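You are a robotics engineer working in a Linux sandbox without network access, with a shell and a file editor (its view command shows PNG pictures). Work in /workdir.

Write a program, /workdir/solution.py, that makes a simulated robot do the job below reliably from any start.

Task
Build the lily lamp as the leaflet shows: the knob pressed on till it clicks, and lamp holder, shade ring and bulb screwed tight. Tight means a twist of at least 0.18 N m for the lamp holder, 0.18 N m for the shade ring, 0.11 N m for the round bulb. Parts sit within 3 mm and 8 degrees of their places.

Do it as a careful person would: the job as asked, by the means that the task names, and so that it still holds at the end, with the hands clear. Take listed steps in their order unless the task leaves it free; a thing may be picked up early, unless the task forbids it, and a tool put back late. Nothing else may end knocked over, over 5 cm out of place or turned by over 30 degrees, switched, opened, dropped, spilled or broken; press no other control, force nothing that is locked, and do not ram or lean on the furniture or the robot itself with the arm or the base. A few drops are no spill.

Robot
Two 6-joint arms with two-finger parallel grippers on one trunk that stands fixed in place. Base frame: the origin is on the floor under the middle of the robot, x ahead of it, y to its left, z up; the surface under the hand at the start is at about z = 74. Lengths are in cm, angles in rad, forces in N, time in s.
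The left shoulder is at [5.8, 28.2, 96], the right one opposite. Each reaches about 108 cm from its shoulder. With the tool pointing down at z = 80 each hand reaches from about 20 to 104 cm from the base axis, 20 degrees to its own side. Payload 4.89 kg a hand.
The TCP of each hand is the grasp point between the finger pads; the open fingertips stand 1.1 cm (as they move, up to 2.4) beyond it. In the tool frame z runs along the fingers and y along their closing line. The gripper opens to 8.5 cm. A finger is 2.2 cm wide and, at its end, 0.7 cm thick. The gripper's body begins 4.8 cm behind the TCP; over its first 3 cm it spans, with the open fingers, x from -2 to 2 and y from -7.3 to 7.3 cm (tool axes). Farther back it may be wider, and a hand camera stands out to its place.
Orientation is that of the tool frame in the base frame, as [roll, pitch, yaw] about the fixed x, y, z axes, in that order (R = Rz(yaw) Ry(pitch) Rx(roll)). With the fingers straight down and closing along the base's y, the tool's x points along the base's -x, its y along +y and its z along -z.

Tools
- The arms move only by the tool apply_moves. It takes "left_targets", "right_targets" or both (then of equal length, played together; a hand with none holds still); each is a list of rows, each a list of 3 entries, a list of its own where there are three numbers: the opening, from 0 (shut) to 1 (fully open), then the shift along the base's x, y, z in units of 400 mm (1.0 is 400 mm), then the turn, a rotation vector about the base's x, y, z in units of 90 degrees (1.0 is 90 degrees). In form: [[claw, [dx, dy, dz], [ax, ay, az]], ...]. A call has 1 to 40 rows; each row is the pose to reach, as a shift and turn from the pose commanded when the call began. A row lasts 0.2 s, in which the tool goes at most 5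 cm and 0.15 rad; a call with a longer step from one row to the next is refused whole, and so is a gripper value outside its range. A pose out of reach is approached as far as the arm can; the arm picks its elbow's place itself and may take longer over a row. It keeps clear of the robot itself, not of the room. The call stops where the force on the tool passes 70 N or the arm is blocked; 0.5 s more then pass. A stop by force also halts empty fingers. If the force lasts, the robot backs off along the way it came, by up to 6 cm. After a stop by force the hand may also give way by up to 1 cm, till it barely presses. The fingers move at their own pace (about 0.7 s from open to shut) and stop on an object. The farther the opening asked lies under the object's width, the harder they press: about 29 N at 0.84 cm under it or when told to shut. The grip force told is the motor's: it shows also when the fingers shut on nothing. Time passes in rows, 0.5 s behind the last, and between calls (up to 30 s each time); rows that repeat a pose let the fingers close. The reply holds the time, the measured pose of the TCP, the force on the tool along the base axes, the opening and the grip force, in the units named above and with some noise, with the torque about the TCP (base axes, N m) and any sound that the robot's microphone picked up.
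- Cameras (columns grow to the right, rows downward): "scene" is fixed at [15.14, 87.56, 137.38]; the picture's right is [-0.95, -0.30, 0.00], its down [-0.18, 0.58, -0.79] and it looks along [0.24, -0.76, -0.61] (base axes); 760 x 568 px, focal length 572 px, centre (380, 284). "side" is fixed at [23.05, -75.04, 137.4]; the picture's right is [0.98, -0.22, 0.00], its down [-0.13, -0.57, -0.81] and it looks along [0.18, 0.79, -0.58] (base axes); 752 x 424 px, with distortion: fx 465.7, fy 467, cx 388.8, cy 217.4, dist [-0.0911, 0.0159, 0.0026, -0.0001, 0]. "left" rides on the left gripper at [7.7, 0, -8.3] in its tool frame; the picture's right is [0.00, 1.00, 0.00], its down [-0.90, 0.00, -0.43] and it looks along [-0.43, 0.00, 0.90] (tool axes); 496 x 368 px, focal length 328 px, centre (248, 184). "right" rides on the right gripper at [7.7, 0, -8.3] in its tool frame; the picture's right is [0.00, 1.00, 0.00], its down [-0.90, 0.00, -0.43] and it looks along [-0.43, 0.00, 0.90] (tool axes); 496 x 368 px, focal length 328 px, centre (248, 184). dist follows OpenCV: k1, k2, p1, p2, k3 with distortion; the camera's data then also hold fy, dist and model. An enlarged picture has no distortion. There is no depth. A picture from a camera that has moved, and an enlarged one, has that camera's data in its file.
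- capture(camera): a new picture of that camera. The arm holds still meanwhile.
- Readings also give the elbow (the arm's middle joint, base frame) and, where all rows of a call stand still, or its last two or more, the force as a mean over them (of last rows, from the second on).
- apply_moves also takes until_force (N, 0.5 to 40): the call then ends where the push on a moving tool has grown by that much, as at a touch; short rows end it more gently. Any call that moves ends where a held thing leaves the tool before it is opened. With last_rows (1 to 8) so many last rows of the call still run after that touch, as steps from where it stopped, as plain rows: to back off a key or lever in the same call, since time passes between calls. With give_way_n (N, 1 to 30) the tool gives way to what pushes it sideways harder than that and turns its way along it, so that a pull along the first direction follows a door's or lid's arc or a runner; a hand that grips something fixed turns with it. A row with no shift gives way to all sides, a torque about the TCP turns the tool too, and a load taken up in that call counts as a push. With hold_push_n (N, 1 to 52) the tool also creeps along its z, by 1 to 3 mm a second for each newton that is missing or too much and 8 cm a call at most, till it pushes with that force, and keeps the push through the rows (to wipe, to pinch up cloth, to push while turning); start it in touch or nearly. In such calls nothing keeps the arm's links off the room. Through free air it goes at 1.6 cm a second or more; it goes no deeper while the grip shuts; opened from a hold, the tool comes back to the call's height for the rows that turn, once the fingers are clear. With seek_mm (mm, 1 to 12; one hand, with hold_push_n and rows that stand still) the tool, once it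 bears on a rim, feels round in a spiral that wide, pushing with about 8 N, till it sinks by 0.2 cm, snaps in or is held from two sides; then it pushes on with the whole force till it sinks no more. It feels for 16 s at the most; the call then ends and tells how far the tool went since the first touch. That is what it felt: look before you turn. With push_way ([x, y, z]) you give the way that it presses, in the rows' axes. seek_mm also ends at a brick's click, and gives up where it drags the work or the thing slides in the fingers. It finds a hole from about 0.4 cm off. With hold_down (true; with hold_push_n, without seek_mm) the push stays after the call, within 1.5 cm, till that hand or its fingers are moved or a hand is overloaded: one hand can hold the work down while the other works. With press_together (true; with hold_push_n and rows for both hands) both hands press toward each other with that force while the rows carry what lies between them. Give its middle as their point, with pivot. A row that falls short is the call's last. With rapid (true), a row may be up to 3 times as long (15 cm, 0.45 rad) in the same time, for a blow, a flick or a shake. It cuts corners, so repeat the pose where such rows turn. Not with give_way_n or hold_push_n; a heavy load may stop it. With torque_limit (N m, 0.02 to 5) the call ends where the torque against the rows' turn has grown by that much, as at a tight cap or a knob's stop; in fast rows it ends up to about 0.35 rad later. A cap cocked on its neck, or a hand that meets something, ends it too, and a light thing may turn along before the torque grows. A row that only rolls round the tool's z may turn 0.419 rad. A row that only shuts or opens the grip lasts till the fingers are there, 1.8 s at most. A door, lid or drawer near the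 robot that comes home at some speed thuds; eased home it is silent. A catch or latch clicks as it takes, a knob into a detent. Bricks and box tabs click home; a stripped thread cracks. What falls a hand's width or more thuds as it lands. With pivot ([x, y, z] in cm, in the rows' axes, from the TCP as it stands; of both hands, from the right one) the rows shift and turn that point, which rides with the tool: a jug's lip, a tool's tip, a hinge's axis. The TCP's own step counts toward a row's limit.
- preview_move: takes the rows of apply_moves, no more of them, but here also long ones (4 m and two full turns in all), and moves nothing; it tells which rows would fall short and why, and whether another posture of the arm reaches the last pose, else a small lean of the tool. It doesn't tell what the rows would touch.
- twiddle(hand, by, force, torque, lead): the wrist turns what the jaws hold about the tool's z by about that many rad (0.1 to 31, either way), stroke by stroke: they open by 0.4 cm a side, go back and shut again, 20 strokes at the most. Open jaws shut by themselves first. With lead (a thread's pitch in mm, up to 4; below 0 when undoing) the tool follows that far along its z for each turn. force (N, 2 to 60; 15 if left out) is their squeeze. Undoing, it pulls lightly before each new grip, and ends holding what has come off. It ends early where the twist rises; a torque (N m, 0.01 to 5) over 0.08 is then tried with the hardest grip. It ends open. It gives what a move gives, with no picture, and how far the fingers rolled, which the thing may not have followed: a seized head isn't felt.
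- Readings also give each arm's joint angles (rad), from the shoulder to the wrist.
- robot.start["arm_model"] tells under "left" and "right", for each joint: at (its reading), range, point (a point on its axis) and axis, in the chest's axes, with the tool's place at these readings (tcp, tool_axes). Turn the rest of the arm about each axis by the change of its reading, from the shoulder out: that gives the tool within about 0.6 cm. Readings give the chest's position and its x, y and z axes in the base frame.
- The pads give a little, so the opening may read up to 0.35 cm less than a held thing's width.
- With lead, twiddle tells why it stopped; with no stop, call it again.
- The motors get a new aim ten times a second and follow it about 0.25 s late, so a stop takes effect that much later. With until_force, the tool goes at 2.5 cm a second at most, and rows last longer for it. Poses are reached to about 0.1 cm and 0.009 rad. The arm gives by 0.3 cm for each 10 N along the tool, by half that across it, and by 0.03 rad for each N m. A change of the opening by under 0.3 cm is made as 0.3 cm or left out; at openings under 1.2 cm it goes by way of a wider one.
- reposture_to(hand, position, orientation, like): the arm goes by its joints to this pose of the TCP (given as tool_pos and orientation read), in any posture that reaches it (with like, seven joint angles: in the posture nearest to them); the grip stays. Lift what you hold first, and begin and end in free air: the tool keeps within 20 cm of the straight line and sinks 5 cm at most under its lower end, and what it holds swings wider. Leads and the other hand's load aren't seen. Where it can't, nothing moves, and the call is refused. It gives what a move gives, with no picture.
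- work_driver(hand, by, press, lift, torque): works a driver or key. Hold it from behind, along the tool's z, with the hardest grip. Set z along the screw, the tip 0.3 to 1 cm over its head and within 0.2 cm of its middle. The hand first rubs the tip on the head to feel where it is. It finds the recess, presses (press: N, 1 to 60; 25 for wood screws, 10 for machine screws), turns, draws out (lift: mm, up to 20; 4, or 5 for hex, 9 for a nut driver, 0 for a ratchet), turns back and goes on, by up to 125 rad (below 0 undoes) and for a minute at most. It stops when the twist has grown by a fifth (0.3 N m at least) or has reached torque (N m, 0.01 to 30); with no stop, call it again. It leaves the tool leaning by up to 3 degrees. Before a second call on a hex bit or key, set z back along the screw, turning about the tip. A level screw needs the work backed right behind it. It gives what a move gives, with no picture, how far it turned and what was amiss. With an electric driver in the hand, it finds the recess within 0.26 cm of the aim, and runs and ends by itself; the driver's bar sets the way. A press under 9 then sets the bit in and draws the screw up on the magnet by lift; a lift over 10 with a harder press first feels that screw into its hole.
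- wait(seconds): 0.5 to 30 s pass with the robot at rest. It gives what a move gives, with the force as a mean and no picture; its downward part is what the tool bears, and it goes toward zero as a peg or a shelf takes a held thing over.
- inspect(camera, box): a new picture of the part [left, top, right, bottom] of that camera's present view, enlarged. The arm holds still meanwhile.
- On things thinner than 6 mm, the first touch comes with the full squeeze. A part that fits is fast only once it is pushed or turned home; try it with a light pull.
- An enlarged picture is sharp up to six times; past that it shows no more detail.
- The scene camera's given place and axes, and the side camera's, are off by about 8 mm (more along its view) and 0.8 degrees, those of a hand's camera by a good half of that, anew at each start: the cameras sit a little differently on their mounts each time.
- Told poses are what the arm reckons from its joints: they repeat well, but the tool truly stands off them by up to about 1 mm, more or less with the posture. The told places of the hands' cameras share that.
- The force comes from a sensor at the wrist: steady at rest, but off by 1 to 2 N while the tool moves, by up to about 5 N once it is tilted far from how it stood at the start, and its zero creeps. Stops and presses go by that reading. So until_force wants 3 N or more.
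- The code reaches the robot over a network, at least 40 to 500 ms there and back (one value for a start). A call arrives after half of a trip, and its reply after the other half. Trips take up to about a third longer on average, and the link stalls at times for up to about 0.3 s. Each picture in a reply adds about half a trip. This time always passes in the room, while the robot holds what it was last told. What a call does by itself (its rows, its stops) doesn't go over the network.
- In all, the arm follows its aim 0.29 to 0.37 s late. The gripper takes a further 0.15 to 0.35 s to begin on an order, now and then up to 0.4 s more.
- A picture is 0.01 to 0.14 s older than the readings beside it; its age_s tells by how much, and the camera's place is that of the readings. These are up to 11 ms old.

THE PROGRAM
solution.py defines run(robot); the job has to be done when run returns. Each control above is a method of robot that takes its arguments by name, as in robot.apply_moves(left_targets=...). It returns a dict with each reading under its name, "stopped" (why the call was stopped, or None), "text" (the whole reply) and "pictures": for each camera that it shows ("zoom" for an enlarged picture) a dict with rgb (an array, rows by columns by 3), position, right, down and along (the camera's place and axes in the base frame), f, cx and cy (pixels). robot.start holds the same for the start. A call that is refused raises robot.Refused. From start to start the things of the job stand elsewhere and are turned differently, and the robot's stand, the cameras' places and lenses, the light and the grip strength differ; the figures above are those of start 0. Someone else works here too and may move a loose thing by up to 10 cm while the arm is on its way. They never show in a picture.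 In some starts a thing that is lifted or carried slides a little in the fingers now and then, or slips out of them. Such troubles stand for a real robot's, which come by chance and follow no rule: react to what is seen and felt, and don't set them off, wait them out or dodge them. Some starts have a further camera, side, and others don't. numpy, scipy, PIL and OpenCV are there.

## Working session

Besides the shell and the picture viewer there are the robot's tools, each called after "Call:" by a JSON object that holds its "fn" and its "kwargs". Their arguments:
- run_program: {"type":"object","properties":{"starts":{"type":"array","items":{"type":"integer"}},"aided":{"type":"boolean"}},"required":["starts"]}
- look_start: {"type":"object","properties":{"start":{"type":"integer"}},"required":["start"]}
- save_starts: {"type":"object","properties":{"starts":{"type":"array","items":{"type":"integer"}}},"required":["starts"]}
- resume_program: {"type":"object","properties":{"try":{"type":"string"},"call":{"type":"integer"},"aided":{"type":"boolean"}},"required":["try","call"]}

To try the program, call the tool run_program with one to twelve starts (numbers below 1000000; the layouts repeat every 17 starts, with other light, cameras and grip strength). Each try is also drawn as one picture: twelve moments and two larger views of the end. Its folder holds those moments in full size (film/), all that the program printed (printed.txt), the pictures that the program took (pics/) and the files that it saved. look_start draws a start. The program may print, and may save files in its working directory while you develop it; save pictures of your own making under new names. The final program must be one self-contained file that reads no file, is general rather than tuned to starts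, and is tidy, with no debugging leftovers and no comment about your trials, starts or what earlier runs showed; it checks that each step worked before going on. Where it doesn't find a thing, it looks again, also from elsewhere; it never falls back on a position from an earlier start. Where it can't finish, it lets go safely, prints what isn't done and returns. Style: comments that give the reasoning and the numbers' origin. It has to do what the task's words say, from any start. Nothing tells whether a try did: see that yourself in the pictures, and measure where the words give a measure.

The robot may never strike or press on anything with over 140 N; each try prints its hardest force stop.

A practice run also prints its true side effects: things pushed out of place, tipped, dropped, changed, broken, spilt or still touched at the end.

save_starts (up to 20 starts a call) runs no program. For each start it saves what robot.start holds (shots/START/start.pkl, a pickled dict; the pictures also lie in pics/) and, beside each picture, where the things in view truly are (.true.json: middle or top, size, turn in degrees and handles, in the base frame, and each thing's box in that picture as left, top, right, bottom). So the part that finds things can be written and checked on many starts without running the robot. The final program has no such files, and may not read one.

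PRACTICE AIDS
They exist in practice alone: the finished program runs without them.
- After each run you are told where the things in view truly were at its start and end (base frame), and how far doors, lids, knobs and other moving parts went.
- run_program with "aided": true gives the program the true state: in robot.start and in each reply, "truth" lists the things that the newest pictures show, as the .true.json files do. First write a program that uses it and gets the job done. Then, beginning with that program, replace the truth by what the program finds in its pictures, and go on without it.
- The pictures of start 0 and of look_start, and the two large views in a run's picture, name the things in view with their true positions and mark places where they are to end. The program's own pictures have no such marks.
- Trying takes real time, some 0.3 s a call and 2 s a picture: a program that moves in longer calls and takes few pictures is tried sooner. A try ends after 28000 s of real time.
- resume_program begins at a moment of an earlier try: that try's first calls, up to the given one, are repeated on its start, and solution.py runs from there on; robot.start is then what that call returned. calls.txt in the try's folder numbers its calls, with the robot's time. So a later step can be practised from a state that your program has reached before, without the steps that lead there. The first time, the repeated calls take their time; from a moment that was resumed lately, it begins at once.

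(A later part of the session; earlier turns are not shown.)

```bash
cd /workdir && ls dev dev/src && wc -l dev/src/*.py && cat dev/src/00_head.py dev/src/10_shapes.py dev/src/12_parts.py
```

```text
dev:
base0.py
cal0.py
e1.py
e2.py
e3.py
e4.py
e4h.py
e5.py
e6.py
e7.py
fit.pkl
fit2.pkl
fit3_calyx.pkl
fit3_large.pkl
fit3_leaf.pkl
fit3_medium.pkl
fit3_small.pkl
kin0.py
leaflet.py
lib.py
mont.py
mounts.pkl
off.py
partfit.py
partfit2.py
partfit3.py
shapefit.py
shapes0.py
showdata.py
src
vis.py
x1.py
x1h.py
x2.py

dev/src:
00_head.py
10_shapes.py
12_parts.py
15_hand.py
20_arm.py
30_edges.py
40_find.py
50_plan.py
   97 dev/src/00_head.py
   86 dev/src/10_shapes.py
   94 dev/src/12_parts.py
   40 dev/src/15_hand.py
  177 dev/src/20_arm.py
  207 dev/src/30_edges.py
  215 dev/src/40_find.py
  176 dev/src/50_plan.py
 1092 total
"""Builds the lily lamp of the leaflet with two arms and their hand cameras.

Every part has a measured shape model. The hand cameras find the parts by fitting
these models to the edges in their pictures; a planner then picks a hand and a grip
that can both take a part and bring it home without touching anything else. What the
hand holds is measured again before it goes onto the lamp, and each step is checked
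by feel and in a picture before the next begins.

Lengths are in cm, angles in rad, forces in N. A pose is a 4 x 4 matrix.
"""
import functools
import itertools

import cv2
import numpy as np
from scipy.spatial import cKDTree
from scipy.spatial.transform import Rotation

UP = np.array([0.0, 0.0, 1.0])
DEG = np.pi / 180
TURN = 2 * np.pi


class Setback(Exception):
    """A step went wrong in a way that a new look and a new try may mend."""


# --------------------------------------------------------------------------- poses

def rot(vector):
    """Rotation matrix of a rotation vector."""
    return cv2.Rodrigues(np.asarray(vector, float))[0]


def rotvec(matrix):
    return Rotation.from_matrix(matrix[:3, :3]).as_rotvec()


def pose(place=(0, 0, 0), axes=None):
    T = np.eye(4)
    T[:3, 3] = place
    if axes is not None:
        T[:3, :3] = axes
    return T


def shift(x=0.0, y=0.0, z=0.0):
    return pose((x, y, z))


def spin(x=0.0, y=0.0, z=0.0):
    return pose(axes=rot((x, y, z)))


def inverse(T):
    return pose(-T[:3, :3].T @ T[:3, 3], T[:3, :3].T)


def carry(T, points):
    """Points given in the frame T, told in the frame that T itself is given in."""
    return np.asarray(points, float) @ T[:3, :3].T + T[:3, 3]


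def norm(v):
    return np.linalg.norm(v, axis=-1)


def unit(v):
    return v / np.maximum(norm(v), 1e-9)[..., None]


def wrap(angle, period=TURN):
    return (angle + period / 2) % period - period / 2


def between(a, b):
    """The shortest rotation vector that takes direction a to direction b."""
    axis = np.cross(a, b)
    return unit(axis) * np.arctan2(norm(axis), a @ b)


def tilt_of(T):
    return np.arccos(np.clip(T[2, 2], -1, 1))


def yaw_of(T):
    """The turn about the upright that is left when the tilt is taken out."""
    return np.arctan2(T[1, 0] - T[0, 1], T[0, 0] + T[1, 1])


def upright(place, yaw=0.0):
    return pose(place, rot((0, 0, yaw)))


# The tool with its fingers straight down and closing along y; its camera is towards -x.
FINGERS_DOWN = spin(y=np.pi)


# -------------------------------------------------------------------------- shapes

class Shape:
    """A mesh of four-cornered faces, made of grids of points (rows x columns x 3)."""

    def __init__(self, grids):
        points, faces = [], []
        for grid in grids:
            index = sum(map(len, points)) + np.arange(grid.shape[0] * grid.shape[1]).reshape(grid.shape[:2])
            faces.append(np.stack([index[:-1, :-1], index[:-1, 1:], index[1:, 1:], index[1:, :-1]], -1).reshape(-1, 4))
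            points.append(grid.reshape(-1, 3))
        self.points, merged = np.unique(np.round(np.vstack(points), 5) + 0.0, axis=0, return_inverse=True)
        self.faces = merged.ravel()[np.vstack(faces)]
        self.corners = self.points[self.faces]
        self.normals = unit(np.cross(self.corners[:, 2] - self.corners[:, 0], self.corners[:, 3] - self.corners[:, 1]))
        self.triangles = np.vstack([self.corners[:, :3], self.corners[:, [0, 2, 3]]])
        self.middle = (self.points.min(0) + self.points.max(0)) / 2
        self.radius = norm(self.points - self.middle).max()
        sides = {}
        for number, face in enumerate(self.faces):
            for a, b in zip(face, np.roll(face, 1)):
                if a != b:
                    sides.setdefault((min(a, b), max(a, b)), []).append(number)
        self.edges = np.array(list(sides))
        self.beside = np.array([(faces[0], faces[-1]) for faces in sides.values()])
        bend = (self.normals[self.beside[:, 0]] * self.normals[self.beside[:, 1]]).sum(1)
        # Free rims and creases of over 35 degrees show from any side; other edges only as outline.
        self.sharp = (self.beside[:, 0] == self.beside[:, 1]) | (bend < np.cos(35 * DEG))
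        self.clouds = {}

    def cloud(self, spacing):
        """Points all over the surface, about so far apart."""
        if spacing not in self.clouds:
            patches = []
            for a, b, c, d in self.corners:
                u, v = (np.linspace(0, 1, int(length / spacing * 1.4) + 2)
                        for length in (max(norm(b - a), norm(c - d)), max(norm(d - a), norm(c - b))))
                near, far = a + u[:, None] * (b - a), d + u[:, None] * (c - d)
                patches.append((near + v[:, None, None] * (far - near)).reshape(-1, 3))
            points = np.vstack(patches)
            self.clouds[spacing] = points[np.unique(np.round(points / spacing), axis=0, return_index=True)[1]]
        return self.clouds[spacing]

    def lines(self, eye, spacing):
        """Points, with their directions, on the edges that an eye at this place may see."""
        facing = ((self.corners[:, 0] - eye) * self.normals).sum(1) > 0
        edges = self.edges[self.sharp | (facing[self.beside[:, 0]] != facing[self.beside[:, 1]])]
        start, way = self.points[edges[:, 0]], self.points[edges[:, 1]] - self.points[edges[:, 0]]
        ends = np.cumsum(norm(way))
        at = np.arange(spacing / 2, ends[-1], spacing)
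        which = np.searchsorted(ends, at)
        share = 1 - (ends[which] - at) / norm(way)[which]
        return start[which] + share[:, None] * way[which], unit(way[which])


def turned(profile, place=(0, 0, 0), sides=32):
    """The grid of a body of revolution with this profile of (radius, height)."""
    radius, height = np.array(profile, float).T[:, :, None]
    angle = np.linspace(0, TURN, sides + 1)
    return np.stack([radius * np.cos(angle), radius * np.sin(angle), height + 0 * angle], -1) + place


def tube(radius, height, bore, mouth):
    """The grid of a hub or sleeve, whose bore is chamfered out to mouth at both ends."""
    cut = mouth - bore
    return turned([(mouth, 0), (radius, 0), (radius, height), (mouth, height),
                   (bore, height - cut), (bore, cut), (mouth, 0)])


def petals(count, rows):
    """Grids of petals; a row is the distance from the axis, the half width there, and
    the heights of the rim and of the midrib."""
    reach, width, rim, rib = np.array(rows, float).T[:, :, None]
    across = np.linspace(-1, 1, 5)
    grid = np.stack([reach + 0 * across, width * across, rib + (rim - rib) * across ** 2], -1)
    return [carry(spin(z=TURN * i / count), grid) for i in range(count)]


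def block(low, high):
    """The grids of a box."""
    (x0, y0, z0), (x1, y1, z1) = low, high
    ring = [(x0, y0), (x1, y0), (x1, y1), (x0, y1), (x0, y0)]
    return [np.array([[(x, y, z) for x, y in ring] for z in (z0, z1)], float)] + [
        np.array([[(x, y, z) for x in (x0, x1)] for y in (y0, y1)], float) for z in (z0, z1)]


# --------------------------------------------------------------------------- parts

class Kind:
    """What is known of a kind of part. Its frame has the origin in the middle of its
    underside, z along its axis and x along a petal."""

    def __init__(self, name, grids, paints, period=0.0, reversible=False, painted=(0, np.inf),
                 tilts=(0, 18, 36, 144, 162, 180), lying=0):
        self.name, self.shape = name, Shape(grids)
        self.paints, self.painted = paints, painted     # its materials, and between which heights
        self.tilts = np.array(tilts) * DEG              # how it can rest, the usual way first
        self.lying = lying * DEG        # its tilt when it lies on flat ground, if it can
        self.period = period            # the turn after which it looks the same; 0 if it is round
        self.reversible = reversible    # the same either way up
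        self.height = grids[0][..., 2].max()            # of its body or hub


class Thing:
    """A part and where it is."""

    def __init__(self, kind, T):
        self.kind, self.pose = kind, T

    @property
    def middle(self):
        return carry(self.pose, self.kind.shape.middle)

    @property
    def model(self):
        return self.kind.shape, self.pose

    def cloud(self, spacing=0.3):
        return carry(self.pose, self.kind.shape.cloud(spacing))


# All sizes were fitted to close pictures of the parts, to about 0.2 mm for the round bodies.
FOOT_TOP, ROD_TOP, ROD_RADIUS = 2.2, 14.97, 0.485
SHAFT, SHAFT_LENGTH = np.array([3.4, -2.6, FOOT_TOP]), 1.0
GLOBE_HEIGHT, GLOBE_RADIUS = 4.61, 2.055
WHORL_HUB = tube(2.05, 1.17, 1.40, 1.50)

FOOT = Kind("lamp foot", [
    turned([(0, 0), (6.28, 0), (6.38, 0.1)] + [(6.03 + 0.35 * np.cos(a), FOOT_TOP - 0.35 + 0.35 * np.sin(a))
                                               for a in np.linspace(0, np.pi / 2, 5)] + [(0, FOOT_TOP)], sides=64),
    turned([(ROD_RADIUS, FOOT_TOP), (ROD_RADIUS, ROD_TOP - 0.1), (0.41, ROD_TOP), (0, ROD_TOP)], sides=16),
    turned([(0.265, 0), (0.265, SHAFT_LENGTH - 0.04), (0.25, SHAFT_LENGTH), (0, SHAFT_LENGTH)], SHAFT, 16)],
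    ["olive"], TURN, painted=(0, FOOT_TOP), tilts=[0])
KNOB = Kind("knob", [turned([(0, 1), (0.28, 1), (0.28, 0.1), (0.4, 0), (1.0, 0), (1.11, 0.1), (1.11, 1.02),
                             (1.055, 1.04), (1.045, 1.495), (1.005, 1.59), (0, 1.59)])],
            ["brass"], tilts=(0, 18, 36, 90, 162, 180), lying=90)
SLEEVE = Kind("sleeve", [tube(1.09, 2.78, 0.533, 0.634)], ["dark green"], reversible=True, tilts=(0, 25, 65, 90), lying=90)
LEAF = Kind("leaf", [tube(1.185, 1.16, 0.52, 0.633)] + petals(1, [
    (1.08, 0.42, 0.26, 0.54), (1.57, 0.39, 0.47, 0.70), (2.06, 0.57, 0.68, 0.86), (2.71, 1.04, 0.99, 1.06),
    (3.53, 1.61, 1.38, 1.32), (4.51, 2.08, 1.85, 1.62), (5.57, 2.26, 2.26, 1.90), (6.64, 2.06, 2.48, 2.09),
    (7.62, 1.58, 2.50, 2.17), (8.35, 1.03, 2.43, 2.17), (8.92, 0.47, 2.32, 2.15), (9.25, 0.03, 2.23, 2.23)]),
    ["green", "dark green"], TURN)
CALYX = Kind("calyx", [tube(1.29, 1.16, 0.53, 0.635)] + petals(5, [
    (1.19, 0.41, 0.12, 0.32), (1.44, 0.39, 0.15, 0.34), (1.69, 0.48, 0.19, 0.37), (2.03, 0.70, 0.24, 0.39),
    (2.45, 0.96, 0.30, 0.42), (2.95, 1.19, 0.38, 0.45), (3.49, 1.26, 0.44, 0.49), (4.04, 1.15, 0.49, 0.55),
    (4.54, 0.89, 0.52, 0.57), (4.92, 0.59, 0.55, 0.57), (5.21, 0.26, 0.56, 0.57), (5.38, 0.03, 0.57, 0.57)]),
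    ["green", "dark green"], TURN / 5)
HOLDER = Kind("lamp holder", [turned([(0, 1), (0.45, 1), (0.45, 0.12), (0.57, 0), (2.09, 0), (2.09, 0.58),
                                      (1.36, 0.58), (1.36, 4.84), (1.30, 4.92), (0.82, 4.92), (0.72, 4.8),
                                      (0.72, 3.5), (0, 3.5)])], ["black"], tilts=(0, 18, 80, 100, 180), lying=100)
LARGE = Kind("large whorl", [WHORL_HUB] + petals(6, [
    (1.95, 0.56, 0.21, 0.31), (2.44, 0.52, 0.26, 0.31), (2.94, 0.73, 0.34, 0.34), (3.60, 1.35, 0.52, 0.39),
    (4.43, 2.21, 0.84, 0.52), (5.42, 2.93, 1.32, 0.76), (6.49, 3.20, 1.85, 1.16), (7.56, 2.99, 2.33, 1.70),
    (8.55, 2.40, 2.77, 2.25), (9.30, 1.65, 3.11, 2.75), (9.88, 0.78, 3.40, 3.25), (10.21, 0.03, 3.60, 3.60)]),
    ["deep pink"], TURN / 6)
MEDIUM = Kind("medium whorl", [WHORL_HUB] + petals(6, [
    (1.95, 0.59, 0.25, 0.24), (2.35, 0.54, 0.25, 0.25), (2.75, 0.65, 0.29, 0.26), (3.29, 1.08, 0.41, 0.31),
    (3.96, 1.74, 0.68, 0.41), (4.76, 2.39, 1.14, 0.63), (5.63, 2.78, 1.75, 1.02), (6.50, 2.75, 2.39, 1.60),
    (7.30, 2.30, 3.01, 2.36), (7.90, 1.65, 3.53, 3.11), (8.37, 0.83, 3.96, 3.80), (8.64, 0.03, 4.25, 4.25)]),
    ["pale pink"], TURN / 6)
SMALL = Kind("small whorl", [WHORL_HUB] + petals(6, [
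    (1.95, 0.59, 0.30, 0.23), (2.26, 0.54, 0.28, 0.24), (2.57, 0.59, 0.29, 0.25), (2.98, 0.79, 0.35, 0.28),
    (3.49, 1.24, 0.49, 0.33), (4.11, 1.77, 0.79, 0.45), (4.78, 2.20, 1.33, 0.70), (5.45, 2.43, 2.08, 1.20),
    (6.06, 2.23, 2.89, 1.99), (6.52, 1.70, 3.58, 2.87), (6.88, 0.94, 4.17, 3.72), (7.09, 0.03, 4.55, 4.55)]),
    ["white"], TURN / 6)
RING = Kind("shade ring", [tube(2.08, 1.185, 1.417, 1.52)], ["black"], reversible=True, tilts=(0, 18, 36, 90))
BULB = Kind("bulb", [turned([(0, 0), (0.39, 0), (0.67, 0.32), (0.67, 1.59), (0.91, 1.6), (0.965, 2.39), (1.353, 2.96)]
                            + [(GLOBE_RADIUS * np.cos(a), GLOBE_HEIGHT + GLOBE_RADIUS * np.sin(a))
                               for a in np.linspace(-0.5, np.pi / 2, 10)])],
            ["cream"], painted=(1.6, np.inf), tilts=(71, 0, 57, 85), lying=71)

# The wooden board under the parts, with two pegs and a stand for the bulb. Its frame has
# the origin in the middle of its top. The heights were found by touch.
TABLE_LEVEL, BOARD_LEVEL = 74.0, 74.9
BOARD_HALF = np.array([17.5, 43.0])
BOARD = Shape(block((*-BOARD_HALF, TABLE_LEVEL - BOARD_LEVEL), (*BOARD_HALF, 0)))
STAND = Kind("bulb stand", [tube(1.6, 1.5, 0.75, 0.76)], ["wood"])
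PEG = Kind("peg", [turned([(0.45, 0), (0.45, 1.5), (0, 1.5)], sides=12)], ["wood"])
FIXTURES = [(STAND, shift(-12.5, -25)), (PEG, shift(-13.5, 28.5)), (PEG, shift(-13.5, 40.5))]
```

```bash
cd /workdir && cat dev/src/15_hand.py dev/src/20_arm.py
```

```text
# --------------------------------------------------------------------- the gripper

def tip_reach(gap):
    """How far the fingertips stand beyond the TCP; found by touching the board at these gaps."""
    return float(np.interp(gap, [0, 2.2, 3.2, 4.2, 5.5, 8.5], [2.40, 2.42, 2.33, 2.21, 2.0, 1.1]))


def finger_boxes(gap):
    """Boxes (low corner, high corner) round the fingers in the tool's frame, measured in
    pictures of one hand taken by the other: pad, its backing, the joint and the links."""
    y, tip = gap / 2, tip_reach(gap)
    one = [((-1.1, y, tip - 3.75), (1.1, y + 0.66, tip)),
           ((-0.75, y + 0.6, tip - 3.8), (0.75, y + 1.32, tip - 0.65)),
           ((-1.4, y, tip - 5.5), (1.4, y + 2.9, tip - 3.75)),
           ((-1.9, 0.4 * y + 0.6, -5.5), (1.9, 0.7 * y + 4.2, tip - 5.4))]
    return one + [((x0, -y1, z0), (x1, -y0, z1)) for (x0, y0, z0), (x1, y1, z1) in one]


@functools.lru_cache(maxsize=64)
def finger_shape(gap):
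    """The fingers as a screen for the camera, a millimetre too large so that their own
    edges aren't taken for those of a part."""
    return Shape([grid for low, high in finger_boxes(gap)
                  for grid in block(np.subtract(low, 0.1), np.add(high, 0.1))])



@functools.lru_cache(maxsize=64)
def hand_boxes(gap):
    """The middles and half sizes of boxes round the whole hand; the first four are the fingertips."""
    fingers, wide = finger_boxes(gap), 5.9 + 0.165 * gap
    boxes = np.array(fingers[:2] + fingers[4:6] + fingers[2:4] + fingers[6:] + [
        ((-2, -wide, -10.1), (2, wide, -4.8)),          # body
        ((-3.75, -3.75, -17), (3.75, 3.75, -10.1)),     # its round end
        ((-4.5, -4.5, -29), (4.5, 4.5, -17)),           # wrist
        ((-5.7, -1.5, -12), (-3.5, 1.5, -8.3)),         # connector
        ((3.5, -1.3, -12.5), (7, 1.3, -9)),             # camera's stalk
        ((6.6, -1.3, -11.3), (10, 1.3, -7.9))])         # camera
    return boxes.mean(1), (boxes[:, 1] - boxes[:, 0]) / 2

# ---------------------------------------------------------------------------- arms

# Link lengths and joint ranges, as robot.start["arm_model"] gives them for the right arm;
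# the left arm is its mirror image. The ranges are cut short by a margin; the elbow's also
# by what keeps the forearm off the upper arm.
ARM_BASE = np.array([6.0, -42.0, 96.0])
UPPER_ARM, FOREARM, SIDE_STEP, WRIST_STEP, HAND_LENGTH = 42.5, 39.2, 13.4, 10.0, 24.2
JOINT_LOW = np.array([-2.8, -1.55, 0.3, -1.05, 0.3, -2.97])
JOINT_HIGH = np.array([2.8, 1.85, 2.70, 4.65, 2.8, 2.97])
ROLL_LIMIT = JOINT_HIGH[5]

FULL_GAP = 8.5
ROW_STEP, ROW_TURN, ROW_ROLL = 4.5, 0.14, 0.40   # a tenth under what a row may do
MAX_ROWS = 40


class Arm:
    """One arm: its readings, its inverse kinematics and its moves."""

    def __init__(self, link, side):
        self.link, self.side = link, side
        self.sign = 1.0 if side == "right" else -1.0
        self.mirror = np.array([1.0, self.sign, 1.0])
        self.base = ARM_BASE * self.mirror
        self.opening = 0.0 if self.read("grasp_force") > 5 else min(self.gap, FULL_GAP)

    def read(self, name):
        return np.array(self.link.readings[f"{self.side}_{name}"])

    @property
    def pose(self):
        return pose(self.read("tool_pos"), Rotation.from_euler("xyz", self.read("orientation")).as_matrix())

    @property
    def gap(self):
        return float(self.read("finger_gap"))

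    @property
    def roll(self):
        """The last joint, counted positive about the tool's z."""
        return self.sign * self.read("joint angles")[6]

    def solve(self, T):
        """Joint angles (elbow up) for a tool pose, and the places of the wrist's middle,
        of the joint before it and of the forearm's end; None where the arm is too short."""
        x, y, z = T[:3, :3].T * self.mirror
        wrist = T[:3, 3] * self.mirror - HAND_LENGTH * z - ARM_BASE
        radius = np.hypot(wrist[0], wrist[1])
        if radius <= SIDE_STEP:
            return None
        q1 = np.arctan2(wrist[1], wrist[0]) - np.arcsin(SIDE_STEP / radius)
        out, across = np.array([np.cos(q1), np.sin(q1), 0]), np.array([-np.sin(q1), np.cos(q1), 0])
        q5 = np.arccos(np.clip(z @ across, -1, 1))
        step = unit((z @ out) * UP - z[2] * out)
        knuckle = wrist - WRIST_STEP * step
        a, b = knuckle @ out, knuckle[2]
        bend = (a * a + b * b - UPPER_ARM ** 2 - FOREARM ** 2) / (2 * UPPER_ARM * FOREARM)
        if abs(bend) >= 1:
            return None
        q3 = np.arccos(bend)
        q2 = np.arctan2(a, b) - np.arctan2(FOREARM * np.sin(q3), UPPER_ARM + FOREARM * bend)
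        q4 = (q2 + q3 + np.pi / 2 - np.arctan2(step @ out, step[2]) + 1.3) % TURN - 1.3
        q6 = np.arctan2(step @ y, -step @ x)
        places = (np.array([wrist, knuckle, knuckle - SIDE_STEP * across]) + ARM_BASE) * self.mirror
        return np.array([q1, q2, q3, q4, q5, q6]), places

    def reaches(self, T):
        found = self.solve(T)
        return found is not None and bool(np.all((found[0] > JOINT_LOW) & (found[0] < JOINT_HIGH)))

    def roll_at(self, T):
        return self.solve(T)[0][5]

    def rolled(self, T, roll):
        """The pose T, turned about the tool's z till the last joint stands at roll."""
        return T @ spin(z=roll - self.roll_at(T))

    # ---- paths: lists of poses, a row apart

    @staticmethod
    def eased(rows):
        """Shares of a way that takes so many rows at full pace; half pace at its ends
        keeps the arm from overshooting."""
        pace = np.ones(int(np.ceil(rows + 1 + 1e-6)))
        pace[[0, -1]] = 0.5
        return np.cumsum(pace) / pace.sum()

    def line(self, A, B, step=ROW_STEP, turn=ROW_TURN):
        way, twist = B[:3, 3] - A[:3, 3], rotvec(B @ inverse(A))
        return [pose(A[:3, 3] + u * way, rot(u * twist) @ A[:3, :3])
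                for u in self.eased(max(norm(way) / step, norm(twist) / turn))]

    def arc(self, A, B):
        """A way from A to B that bends round the arm's base, near which the tool can't go,
        and on which the last joint runs evenly, so never into its stop. None if out of reach."""
        ends = [T[:3, 3] - self.base for T in (A, B)]
        a, b = (np.array([np.hypot(p[0], p[1]), np.arctan2(p[1], p[0]), p[2]]) for p in ends)
        lean = between(A[:3, 2], B[:3, 2])
        if self.solve(A) is None or self.solve(B) is None:
            return None
        first, last = self.roll_at(A), self.roll_at(B)

        def at(u):
            radius, bearing, height = a + u * (b - a)
            T = pose(self.base + [radius * np.cos(bearing), radius * np.sin(bearing), height],
                     rot(u * lean) @ A[:3, :3])
            return self.rolled(T, first + u * (last - first)) if self.solve(T) else None

        coarse = [at(u) for u in np.linspace(0, 1, 9)]
        if any(T is None for T in coarse):
            return None
        rows = 8.4 * max(max(norm(Q[:3, 3] - P[:3, 3]) / ROW_STEP, norm(rotvec(Q @ inverse(P))) / ROW_TURN)
                         for P, Q in zip(coarse, coarse[1:]))
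        path = [at(u) for u in self.eased(rows)]
        return None if any(T is None for T in path) else path

    # ---- moves

    def play(self, path, **options):
        """Runs a path with the present opening. Tells why it stopped early, or None."""
        claw = float(np.clip(self.opening / FULL_GAP, 0, 1))
        for first in range(0, len(path), MAX_ROWS):
            here = self.pose
            rows = [[claw, ((T[:3, 3] - here[:3, 3]) / 40).tolist(),
                     (rotvec(T @ inverse(here)) / (np.pi / 2)).tolist()] for T in path[first:first + MAX_ROWS]]
            reply = self.link.call("apply_moves", **{f"{self.side}_targets": rows}, **options)
            if reply["stopped"]:
                return reply["stopped"]
        return None

    def follow(self, path):
        """A move through free air, which has to arrive."""
        stopped = self.play(path)
        if stopped or norm(self.pose[:3, 3] - path[-1][:3, 3]) > 0.5:
            raise Setback(f"the {self.side} arm didn't get through: {stopped or 'out of reach'}")

    def go(self, T, step=ROW_STEP):
        self.follow(self.line(self.pose, T, step))

    def feel(self, T, force=4.0, step=0.5):
        """Moves towards T till something is touched; tells whether it was."""
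        return self.play(self.line(self.pose, T, step), until_force=force) is not None

    def set_fingers(self, opening):
        """A row that only works the grip lasts till the fingers are there."""
        self.opening = opening
        claw = float(np.clip(opening / FULL_GAP, 0, 1))
        self.link.call("apply_moves", **{f"{self.side}_targets": [[claw, [0, 0, 0], [0, 0, 0]]] * 2})

    def twist(self, angle, pace=ROW_ROLL, **options):
        """Rolls the tool about its own z."""
        count = int(np.ceil(abs(angle) / pace))
        axis, claw = self.pose[:3, 2], float(np.clip(self.opening / FULL_GAP, 0, 1))
        rows = [[claw, [0, 0, 0], (axis * angle * (i + 1) / count / (np.pi / 2)).tolist()] for i in range(count)]
        return self.link.call("apply_moves", **{f"{self.side}_targets": rows}, **options)["stopped"]


class Link:
    """The line to the robot; it keeps the newest readings, which picture replies lack."""

    def __init__(self, robot):
        self.robot = robot
        self.readings = robot.start if "left_tool_pos" in robot.start else robot.wait(seconds=0.5)
        self.sounds = []

    def call(self, name, **arguments):
        try:
            reply = getattr(self.robot, name)(**arguments)
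        except self.robot.Refused as refusal:
            raise Setback(f"{name} was refused: {refusal}") from refusal
        if "left_tool_pos" in reply:
            self.readings = reply
        if reply.get("heard"):
            self.sounds.append(str(reply["heard"]))
        return reply
```

```bash
cd /workdir && cat dev/src/30_edges.py
```

```text
# ------------------------------------------------------------------------ pictures

# The hand camera's place and axes (right, down, along) in the tool's frame, as the task gives them.
NOMINAL_MOUNT = pose((7.69, 0, -8.3), rot((0, -np.arcsin(0.43), 0)) @ rot((0, 0, np.pi / 2)))
PICTURE_SIZE, PICTURE_FOCAL = np.array([496, 368]), 328.0

# Mean and spread of each material's tones less the board's, from pictures under many lights.
BOARD_RGB = np.array([170.0, 137.0, 96.0])
PAINTS = {"wood": ((-0.03, 0.00, 0.00), (0.20, 0.035, 0.03)),
          "table": ((0.05, -0.245, -0.35), (0.25, 0.03, 0.025)),
          "white": ((0.15, -0.195, -0.325), (0.25, 0.03, 0.025)),
          "cream": ((0.12, -0.14, -0.08), (0.25, 0.04, 0.045)),
          "black": ((-1.20, -0.20, -0.30), (0.33, 0.09, 0.11)),
          "olive": ((-0.55, -0.38, 0.06), (0.30, 0.07, 0.12)),
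          "dark green": ((-1.25, -0.88, 0.19), (0.40, 0.20, 0.12)),
          "green": ((-0.67, -2.30, 0.46), (0.25, 0.60, 0.12)),
          "deep pink": ((-0.12, 0.84, -0.72), (0.25, 0.14, 0.09)),
          "pale pink": ((0.15, 0.17, -0.47), (0.25, 0.09, 0.05)),
          "brass": ((-0.35, 0.14, 0.72), (0.45, 0.16, 0.20))}
UNSEEN = 0.3    # the likeness given to what a picture can't show: a little less than even


def tones_of(rgb):
    """Brightness and two hues in logarithms, where a colour cast is a mere offset; the 16 keeps
    the grain of dark places down. Shadows change only the brightness, so that counts less."""
    r, g, b = np.moveaxis(np.log(rgb + 16), -1, 0)
    return np.stack([0.25 * (r + 2 * g + b), 1.5 * (r - g), 1.2 * (g - b)], -1).astype(np.float32)


class Camera:
    """How a hand camera sits on its tool, and how it renders colours."""

    def __init__(self):
        self.mount, self.gains, self.paints = NOMINAL_MOUNT, np.ones(3), dict(PAINTS)


class View:
    """A picture of a hand camera, with the tool's pose and the fingers' gap as it was taken."""

    def __init__(self, camera, picture, tool, gap):
        self.camera, self.tool, self.gap = camera, tool, round(gap, 1)
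        self.rgb = cv2.GaussianBlur(np.asarray(picture["rgb"], np.float32), (0, 0), 0.7)
        self.tones = tones_of(self.rgb)
        self.focal, self.centre = picture["f"], np.array([picture["cx"], picture["cy"]]) - 0.5
        self.size = np.array(self.rgb.shape[1::-1])

    @property
    def eye(self):
        return self.tool @ self.camera.mount

    def pixels(self, seen):
        """Picture places of points in the camera's frame."""
        return self.centre + self.focal * seen[..., :2] / np.maximum(seen[..., 2:], 0.1)

    def project(self, points):
        return self.pixels(carry(inverse(self.eye), points))

    def rays(self, pixels):
        flat = (np.asarray(pixels, float) - self.centre) / self.focal
        return unit(np.concatenate([flat, np.ones_like(flat[..., :1])], -1)) @ self.eye[:3, :3].T

    def on_level(self, pixels, height):
        rays, eye = self.rays(pixels), self.eye[:3, 3]
        return eye + rays * (height - eye[2]) / np.minimum(rays[..., 2:], -0.05)

    def inside(self, pixels, border=3):
        return np.all((pixels > border) & (pixels < self.size - 1 - border), axis=-1)

    @property
    def grid(self):
        return np.dstack(np.meshgrid(np.arange(self.size[0]), np.arange(self.size[1])))

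    def covered(self, models):
        """A mask of the pixels that these (shape, pose) pairs fill."""
        mask = np.zeros(self.size[::-1], np.uint8)
        for shape, T in models:
            corners = carry(inverse(self.eye) @ T, shape.corners)
            for face in self.pixels(corners[corners[..., 2].min(1) > 1]):
                cv2.fillConvexPoly(mask, np.round(face * 4).astype(np.int32), 1, shift=2)
        return cv2.dilate(mask, np.ones((3, 3))) > 0

    def fingers(self):
        return self.covered([(finger_shape(self.gap), self.tool)])

    def over(self, board, level):
        """For each pixel, the place on a level that it looks at, in the board's frame."""
        return carry(inverse(board), self.on_level(self.grid, level))[..., :2]

    def colours(self):
        return tones_of(self.rgb * self.camera.gains) - tones_of(BOARD_RGB)

    def paint_distances(self):
        """How many spreads each pixel lies from each material. Where red or blue is at the
        sensor's limit, the true colour may have any more of it."""
        colours, full, distances = self.colours(), self.rgb > 240, {}
        for name, (mean, spread) in self.camera.paints.items():
            off = (colours - np.float32(mean)) / np.float32(spread)
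            off[full[..., 0] & (off[..., 1] < 0), 1] = 0
            off[full[..., 2] & (off[..., 2] > 0), 2] = 0
            distances[name] = norm(off)
        return distances

    def likeness(self, kind, board):
        """For each pixel, from 0 to 1, how much more it is like this kind of part than like any other
        material. A colour over 4.5 spreads from all is none of them; glare has lost its colour."""
        distances = dict(self.paint_distances)
        on_board = np.all(np.abs(self.over(board, BOARD_LEVEL)) < BOARD_HALF - 0.3, axis=-1)
        distances["table"] = np.where(on_board, np.inf, distances["table"])
        own = np.min([distances.pop(name) for name in kind.paints], axis=0)
        likeness = np.clip(0.5 + 0.4 * (np.min(list(distances.values()), axis=0).clip(max=4.5) - own), 0, 1)
        likeness[self.rgb[..., 1] > 245] = 0.7
        likeness[self.fingers] = UNSEEN
        return likeness.astype(np.float32)


# ------------------------------------------------------------------- fitting edges

def hidden(seen, triangles):
    """Which points lie behind one of the triangles; all in a camera's frame."""
    triangles = triangles[triangles[:, :, 2].min(1) > 0.5]
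    rays, flat = seen / seen[:, 2:], triangles[..., :2] / triangles[..., 2:]
    near = np.all((flat.max(1) > rays[:, :2].min(0)) & (flat.min(1) < rays[:, :2].max(0)), axis=1)
    a, b, c = np.moveaxis(triangles[near], 1, 0)
    volume = (a * np.cross(b, c)).sum(1)
    solid = np.abs(volume) > 1e-7
    # A ray is a mix of a triangle's corners; it hits where all three shares are positive.
    shares = [rays.astype(np.float32) @ (np.cross(p, q)[solid] / volume[solid, None]).T.astype(np.float32)
              for p, q in ((b, c), (c, a), (a, b))]
    hit = np.minimum(np.minimum(shares[0], shares[1]), shares[2]) > 0
    return np.any(hit & ((shares[0] + shares[1] + shares[2]) * (seen[:, 2:] - 0.12) > 1), axis=1)


def visible_lines(view, shape, T, others=()):
    """The edge points of a shape at T that the view shows, past itself, the fingers
    and the other (shape, pose) pairs."""
    to_camera = inverse(view.eye)
    M = to_camera @ T
    points, ways = shape.lines(inverse(M)[:3, 3], 0.1 + 0.025 * shape.radius)
    keep = view.inside(view.pixels(carry(M, points)))
    points, ways = points[keep], ways[keep]
    if len(points):
        screens = [(shape, T), (finger_shape(view.gap), view.tool), *others]
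        keep = ~hidden(carry(M, points), np.vstack([carry(to_camera @ P, s.triangles) for s, P in screens]))
        points, ways = points[keep], ways[keep]
    return points, ways


def seek_edges(view, pixels, normals, reach):
    """Looks across each expected edge, about reach pixels far. Gives the offset of the
    likeliest edge, and its worth from 0 to 1, which sinks with weakness and distance."""
    step = max(0.7, reach / 6)
    offsets = step * np.arange(-int(2.5 * reach / step) - 3, int(2.5 * reach / step) + 4)
    along = normals[:, ::-1] * [1, -1]
    profile = 0
    for aside in (-1.5, 0, 1.5):
        places = ((pixels + aside * along)[:, None] + offsets[:, None] * normals[:, None]).astype(np.float32)
        profile = profile + cv2.remap(view.tones, places, None, cv2.INTER_LINEAR, borderMode=cv2.BORDER_REPLICATE) / 3
    slope = norm(profile[:, 2:] - profile[:, :-2])
    before, here, after = slope[:, :-2], slope[:, 1:-1], slope[:, 2:]
    peak = offsets[2:-2] + step * np.clip(0.5 * (after - before) / np.maximum(2 * here - before - after, 1e-6), -0.5, 0.5)
    # Grain alone makes slopes up to about 0.025; 0.1 more is a plain edge.
    strength = np.maximum(here - 0.025, 0) * ((here >= before) & (here >= after))
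    nearness = np.exp(-0.5 * (peak / reach) ** 2)
    best = (np.arange(len(pixels)), (strength / (strength + 0.2) * nearness).argmax(1))
    return peak[best], (strength / (strength + 0.05) * nearness)[best]


def fit_edges(scene, doubt, reaches):
    """Finds the parameters for which the shapes' edges lie on those in the pictures.

    scene(parameters) lists (view, shape, pose, other things in the way); doubt is how far
    each parameter may be expected to lie from zero. The search narrows through reaches (cm).
    Gives the parameters and the worth of every edge point in the last round."""
    doubt = np.asarray(doubt, float)
    x, worth = np.zeros(len(doubt)), np.zeros(0)

    def frames(parameters):
        return [inverse(view.eye) @ T for view, _, T, _ in scene(parameters)]

    for reach in reaches:
        sights = [(view, *visible_lines(view, shape, T, others)) for view, shape, T, others in scene(x)]
        for _ in range(3):
            nudged = [frames(x + 1e-4 * direction) for direction in np.eye(len(x))]
            slopes, misses, weights, worths = [], [], [], []
            for i, ((view, points, ways), M) in enumerate(zip(sights, frames(x))):
                if len(points) == 0:
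                    continue
                seen = carry(M, points)
                pixels = view.pixels(seen)
                normals = unit(view.pixels(carry(M, points + 0.01 * ways)) - pixels)[:, ::-1] * [1, -1]
                wide = max(1.0, reach * view.focal / max(seen[:, 2].mean(), 1))
                miss, good = seek_edges(view, pixels, normals, wide)
                slopes.append(np.stack([((view.pixels(carry(N[i], points)) - pixels) * normals).sum(1) / 1e-4
                                        for N in nudged], 1))
                misses.append(miss)
                weights.append(good / wide ** 2)
                worths.append(good)
            if not slopes:
                return x, np.zeros(0)
            J, miss, weight, worth = np.vstack(slopes), *map(np.concatenate, (misses, weights, worths))
            x = x + np.linalg.solve(J.T @ (J * weight[:, None]) + np.diag(doubt ** -2),
                                    J.T @ (weight * miss) - x / doubt ** 2)
    return x, worth
```

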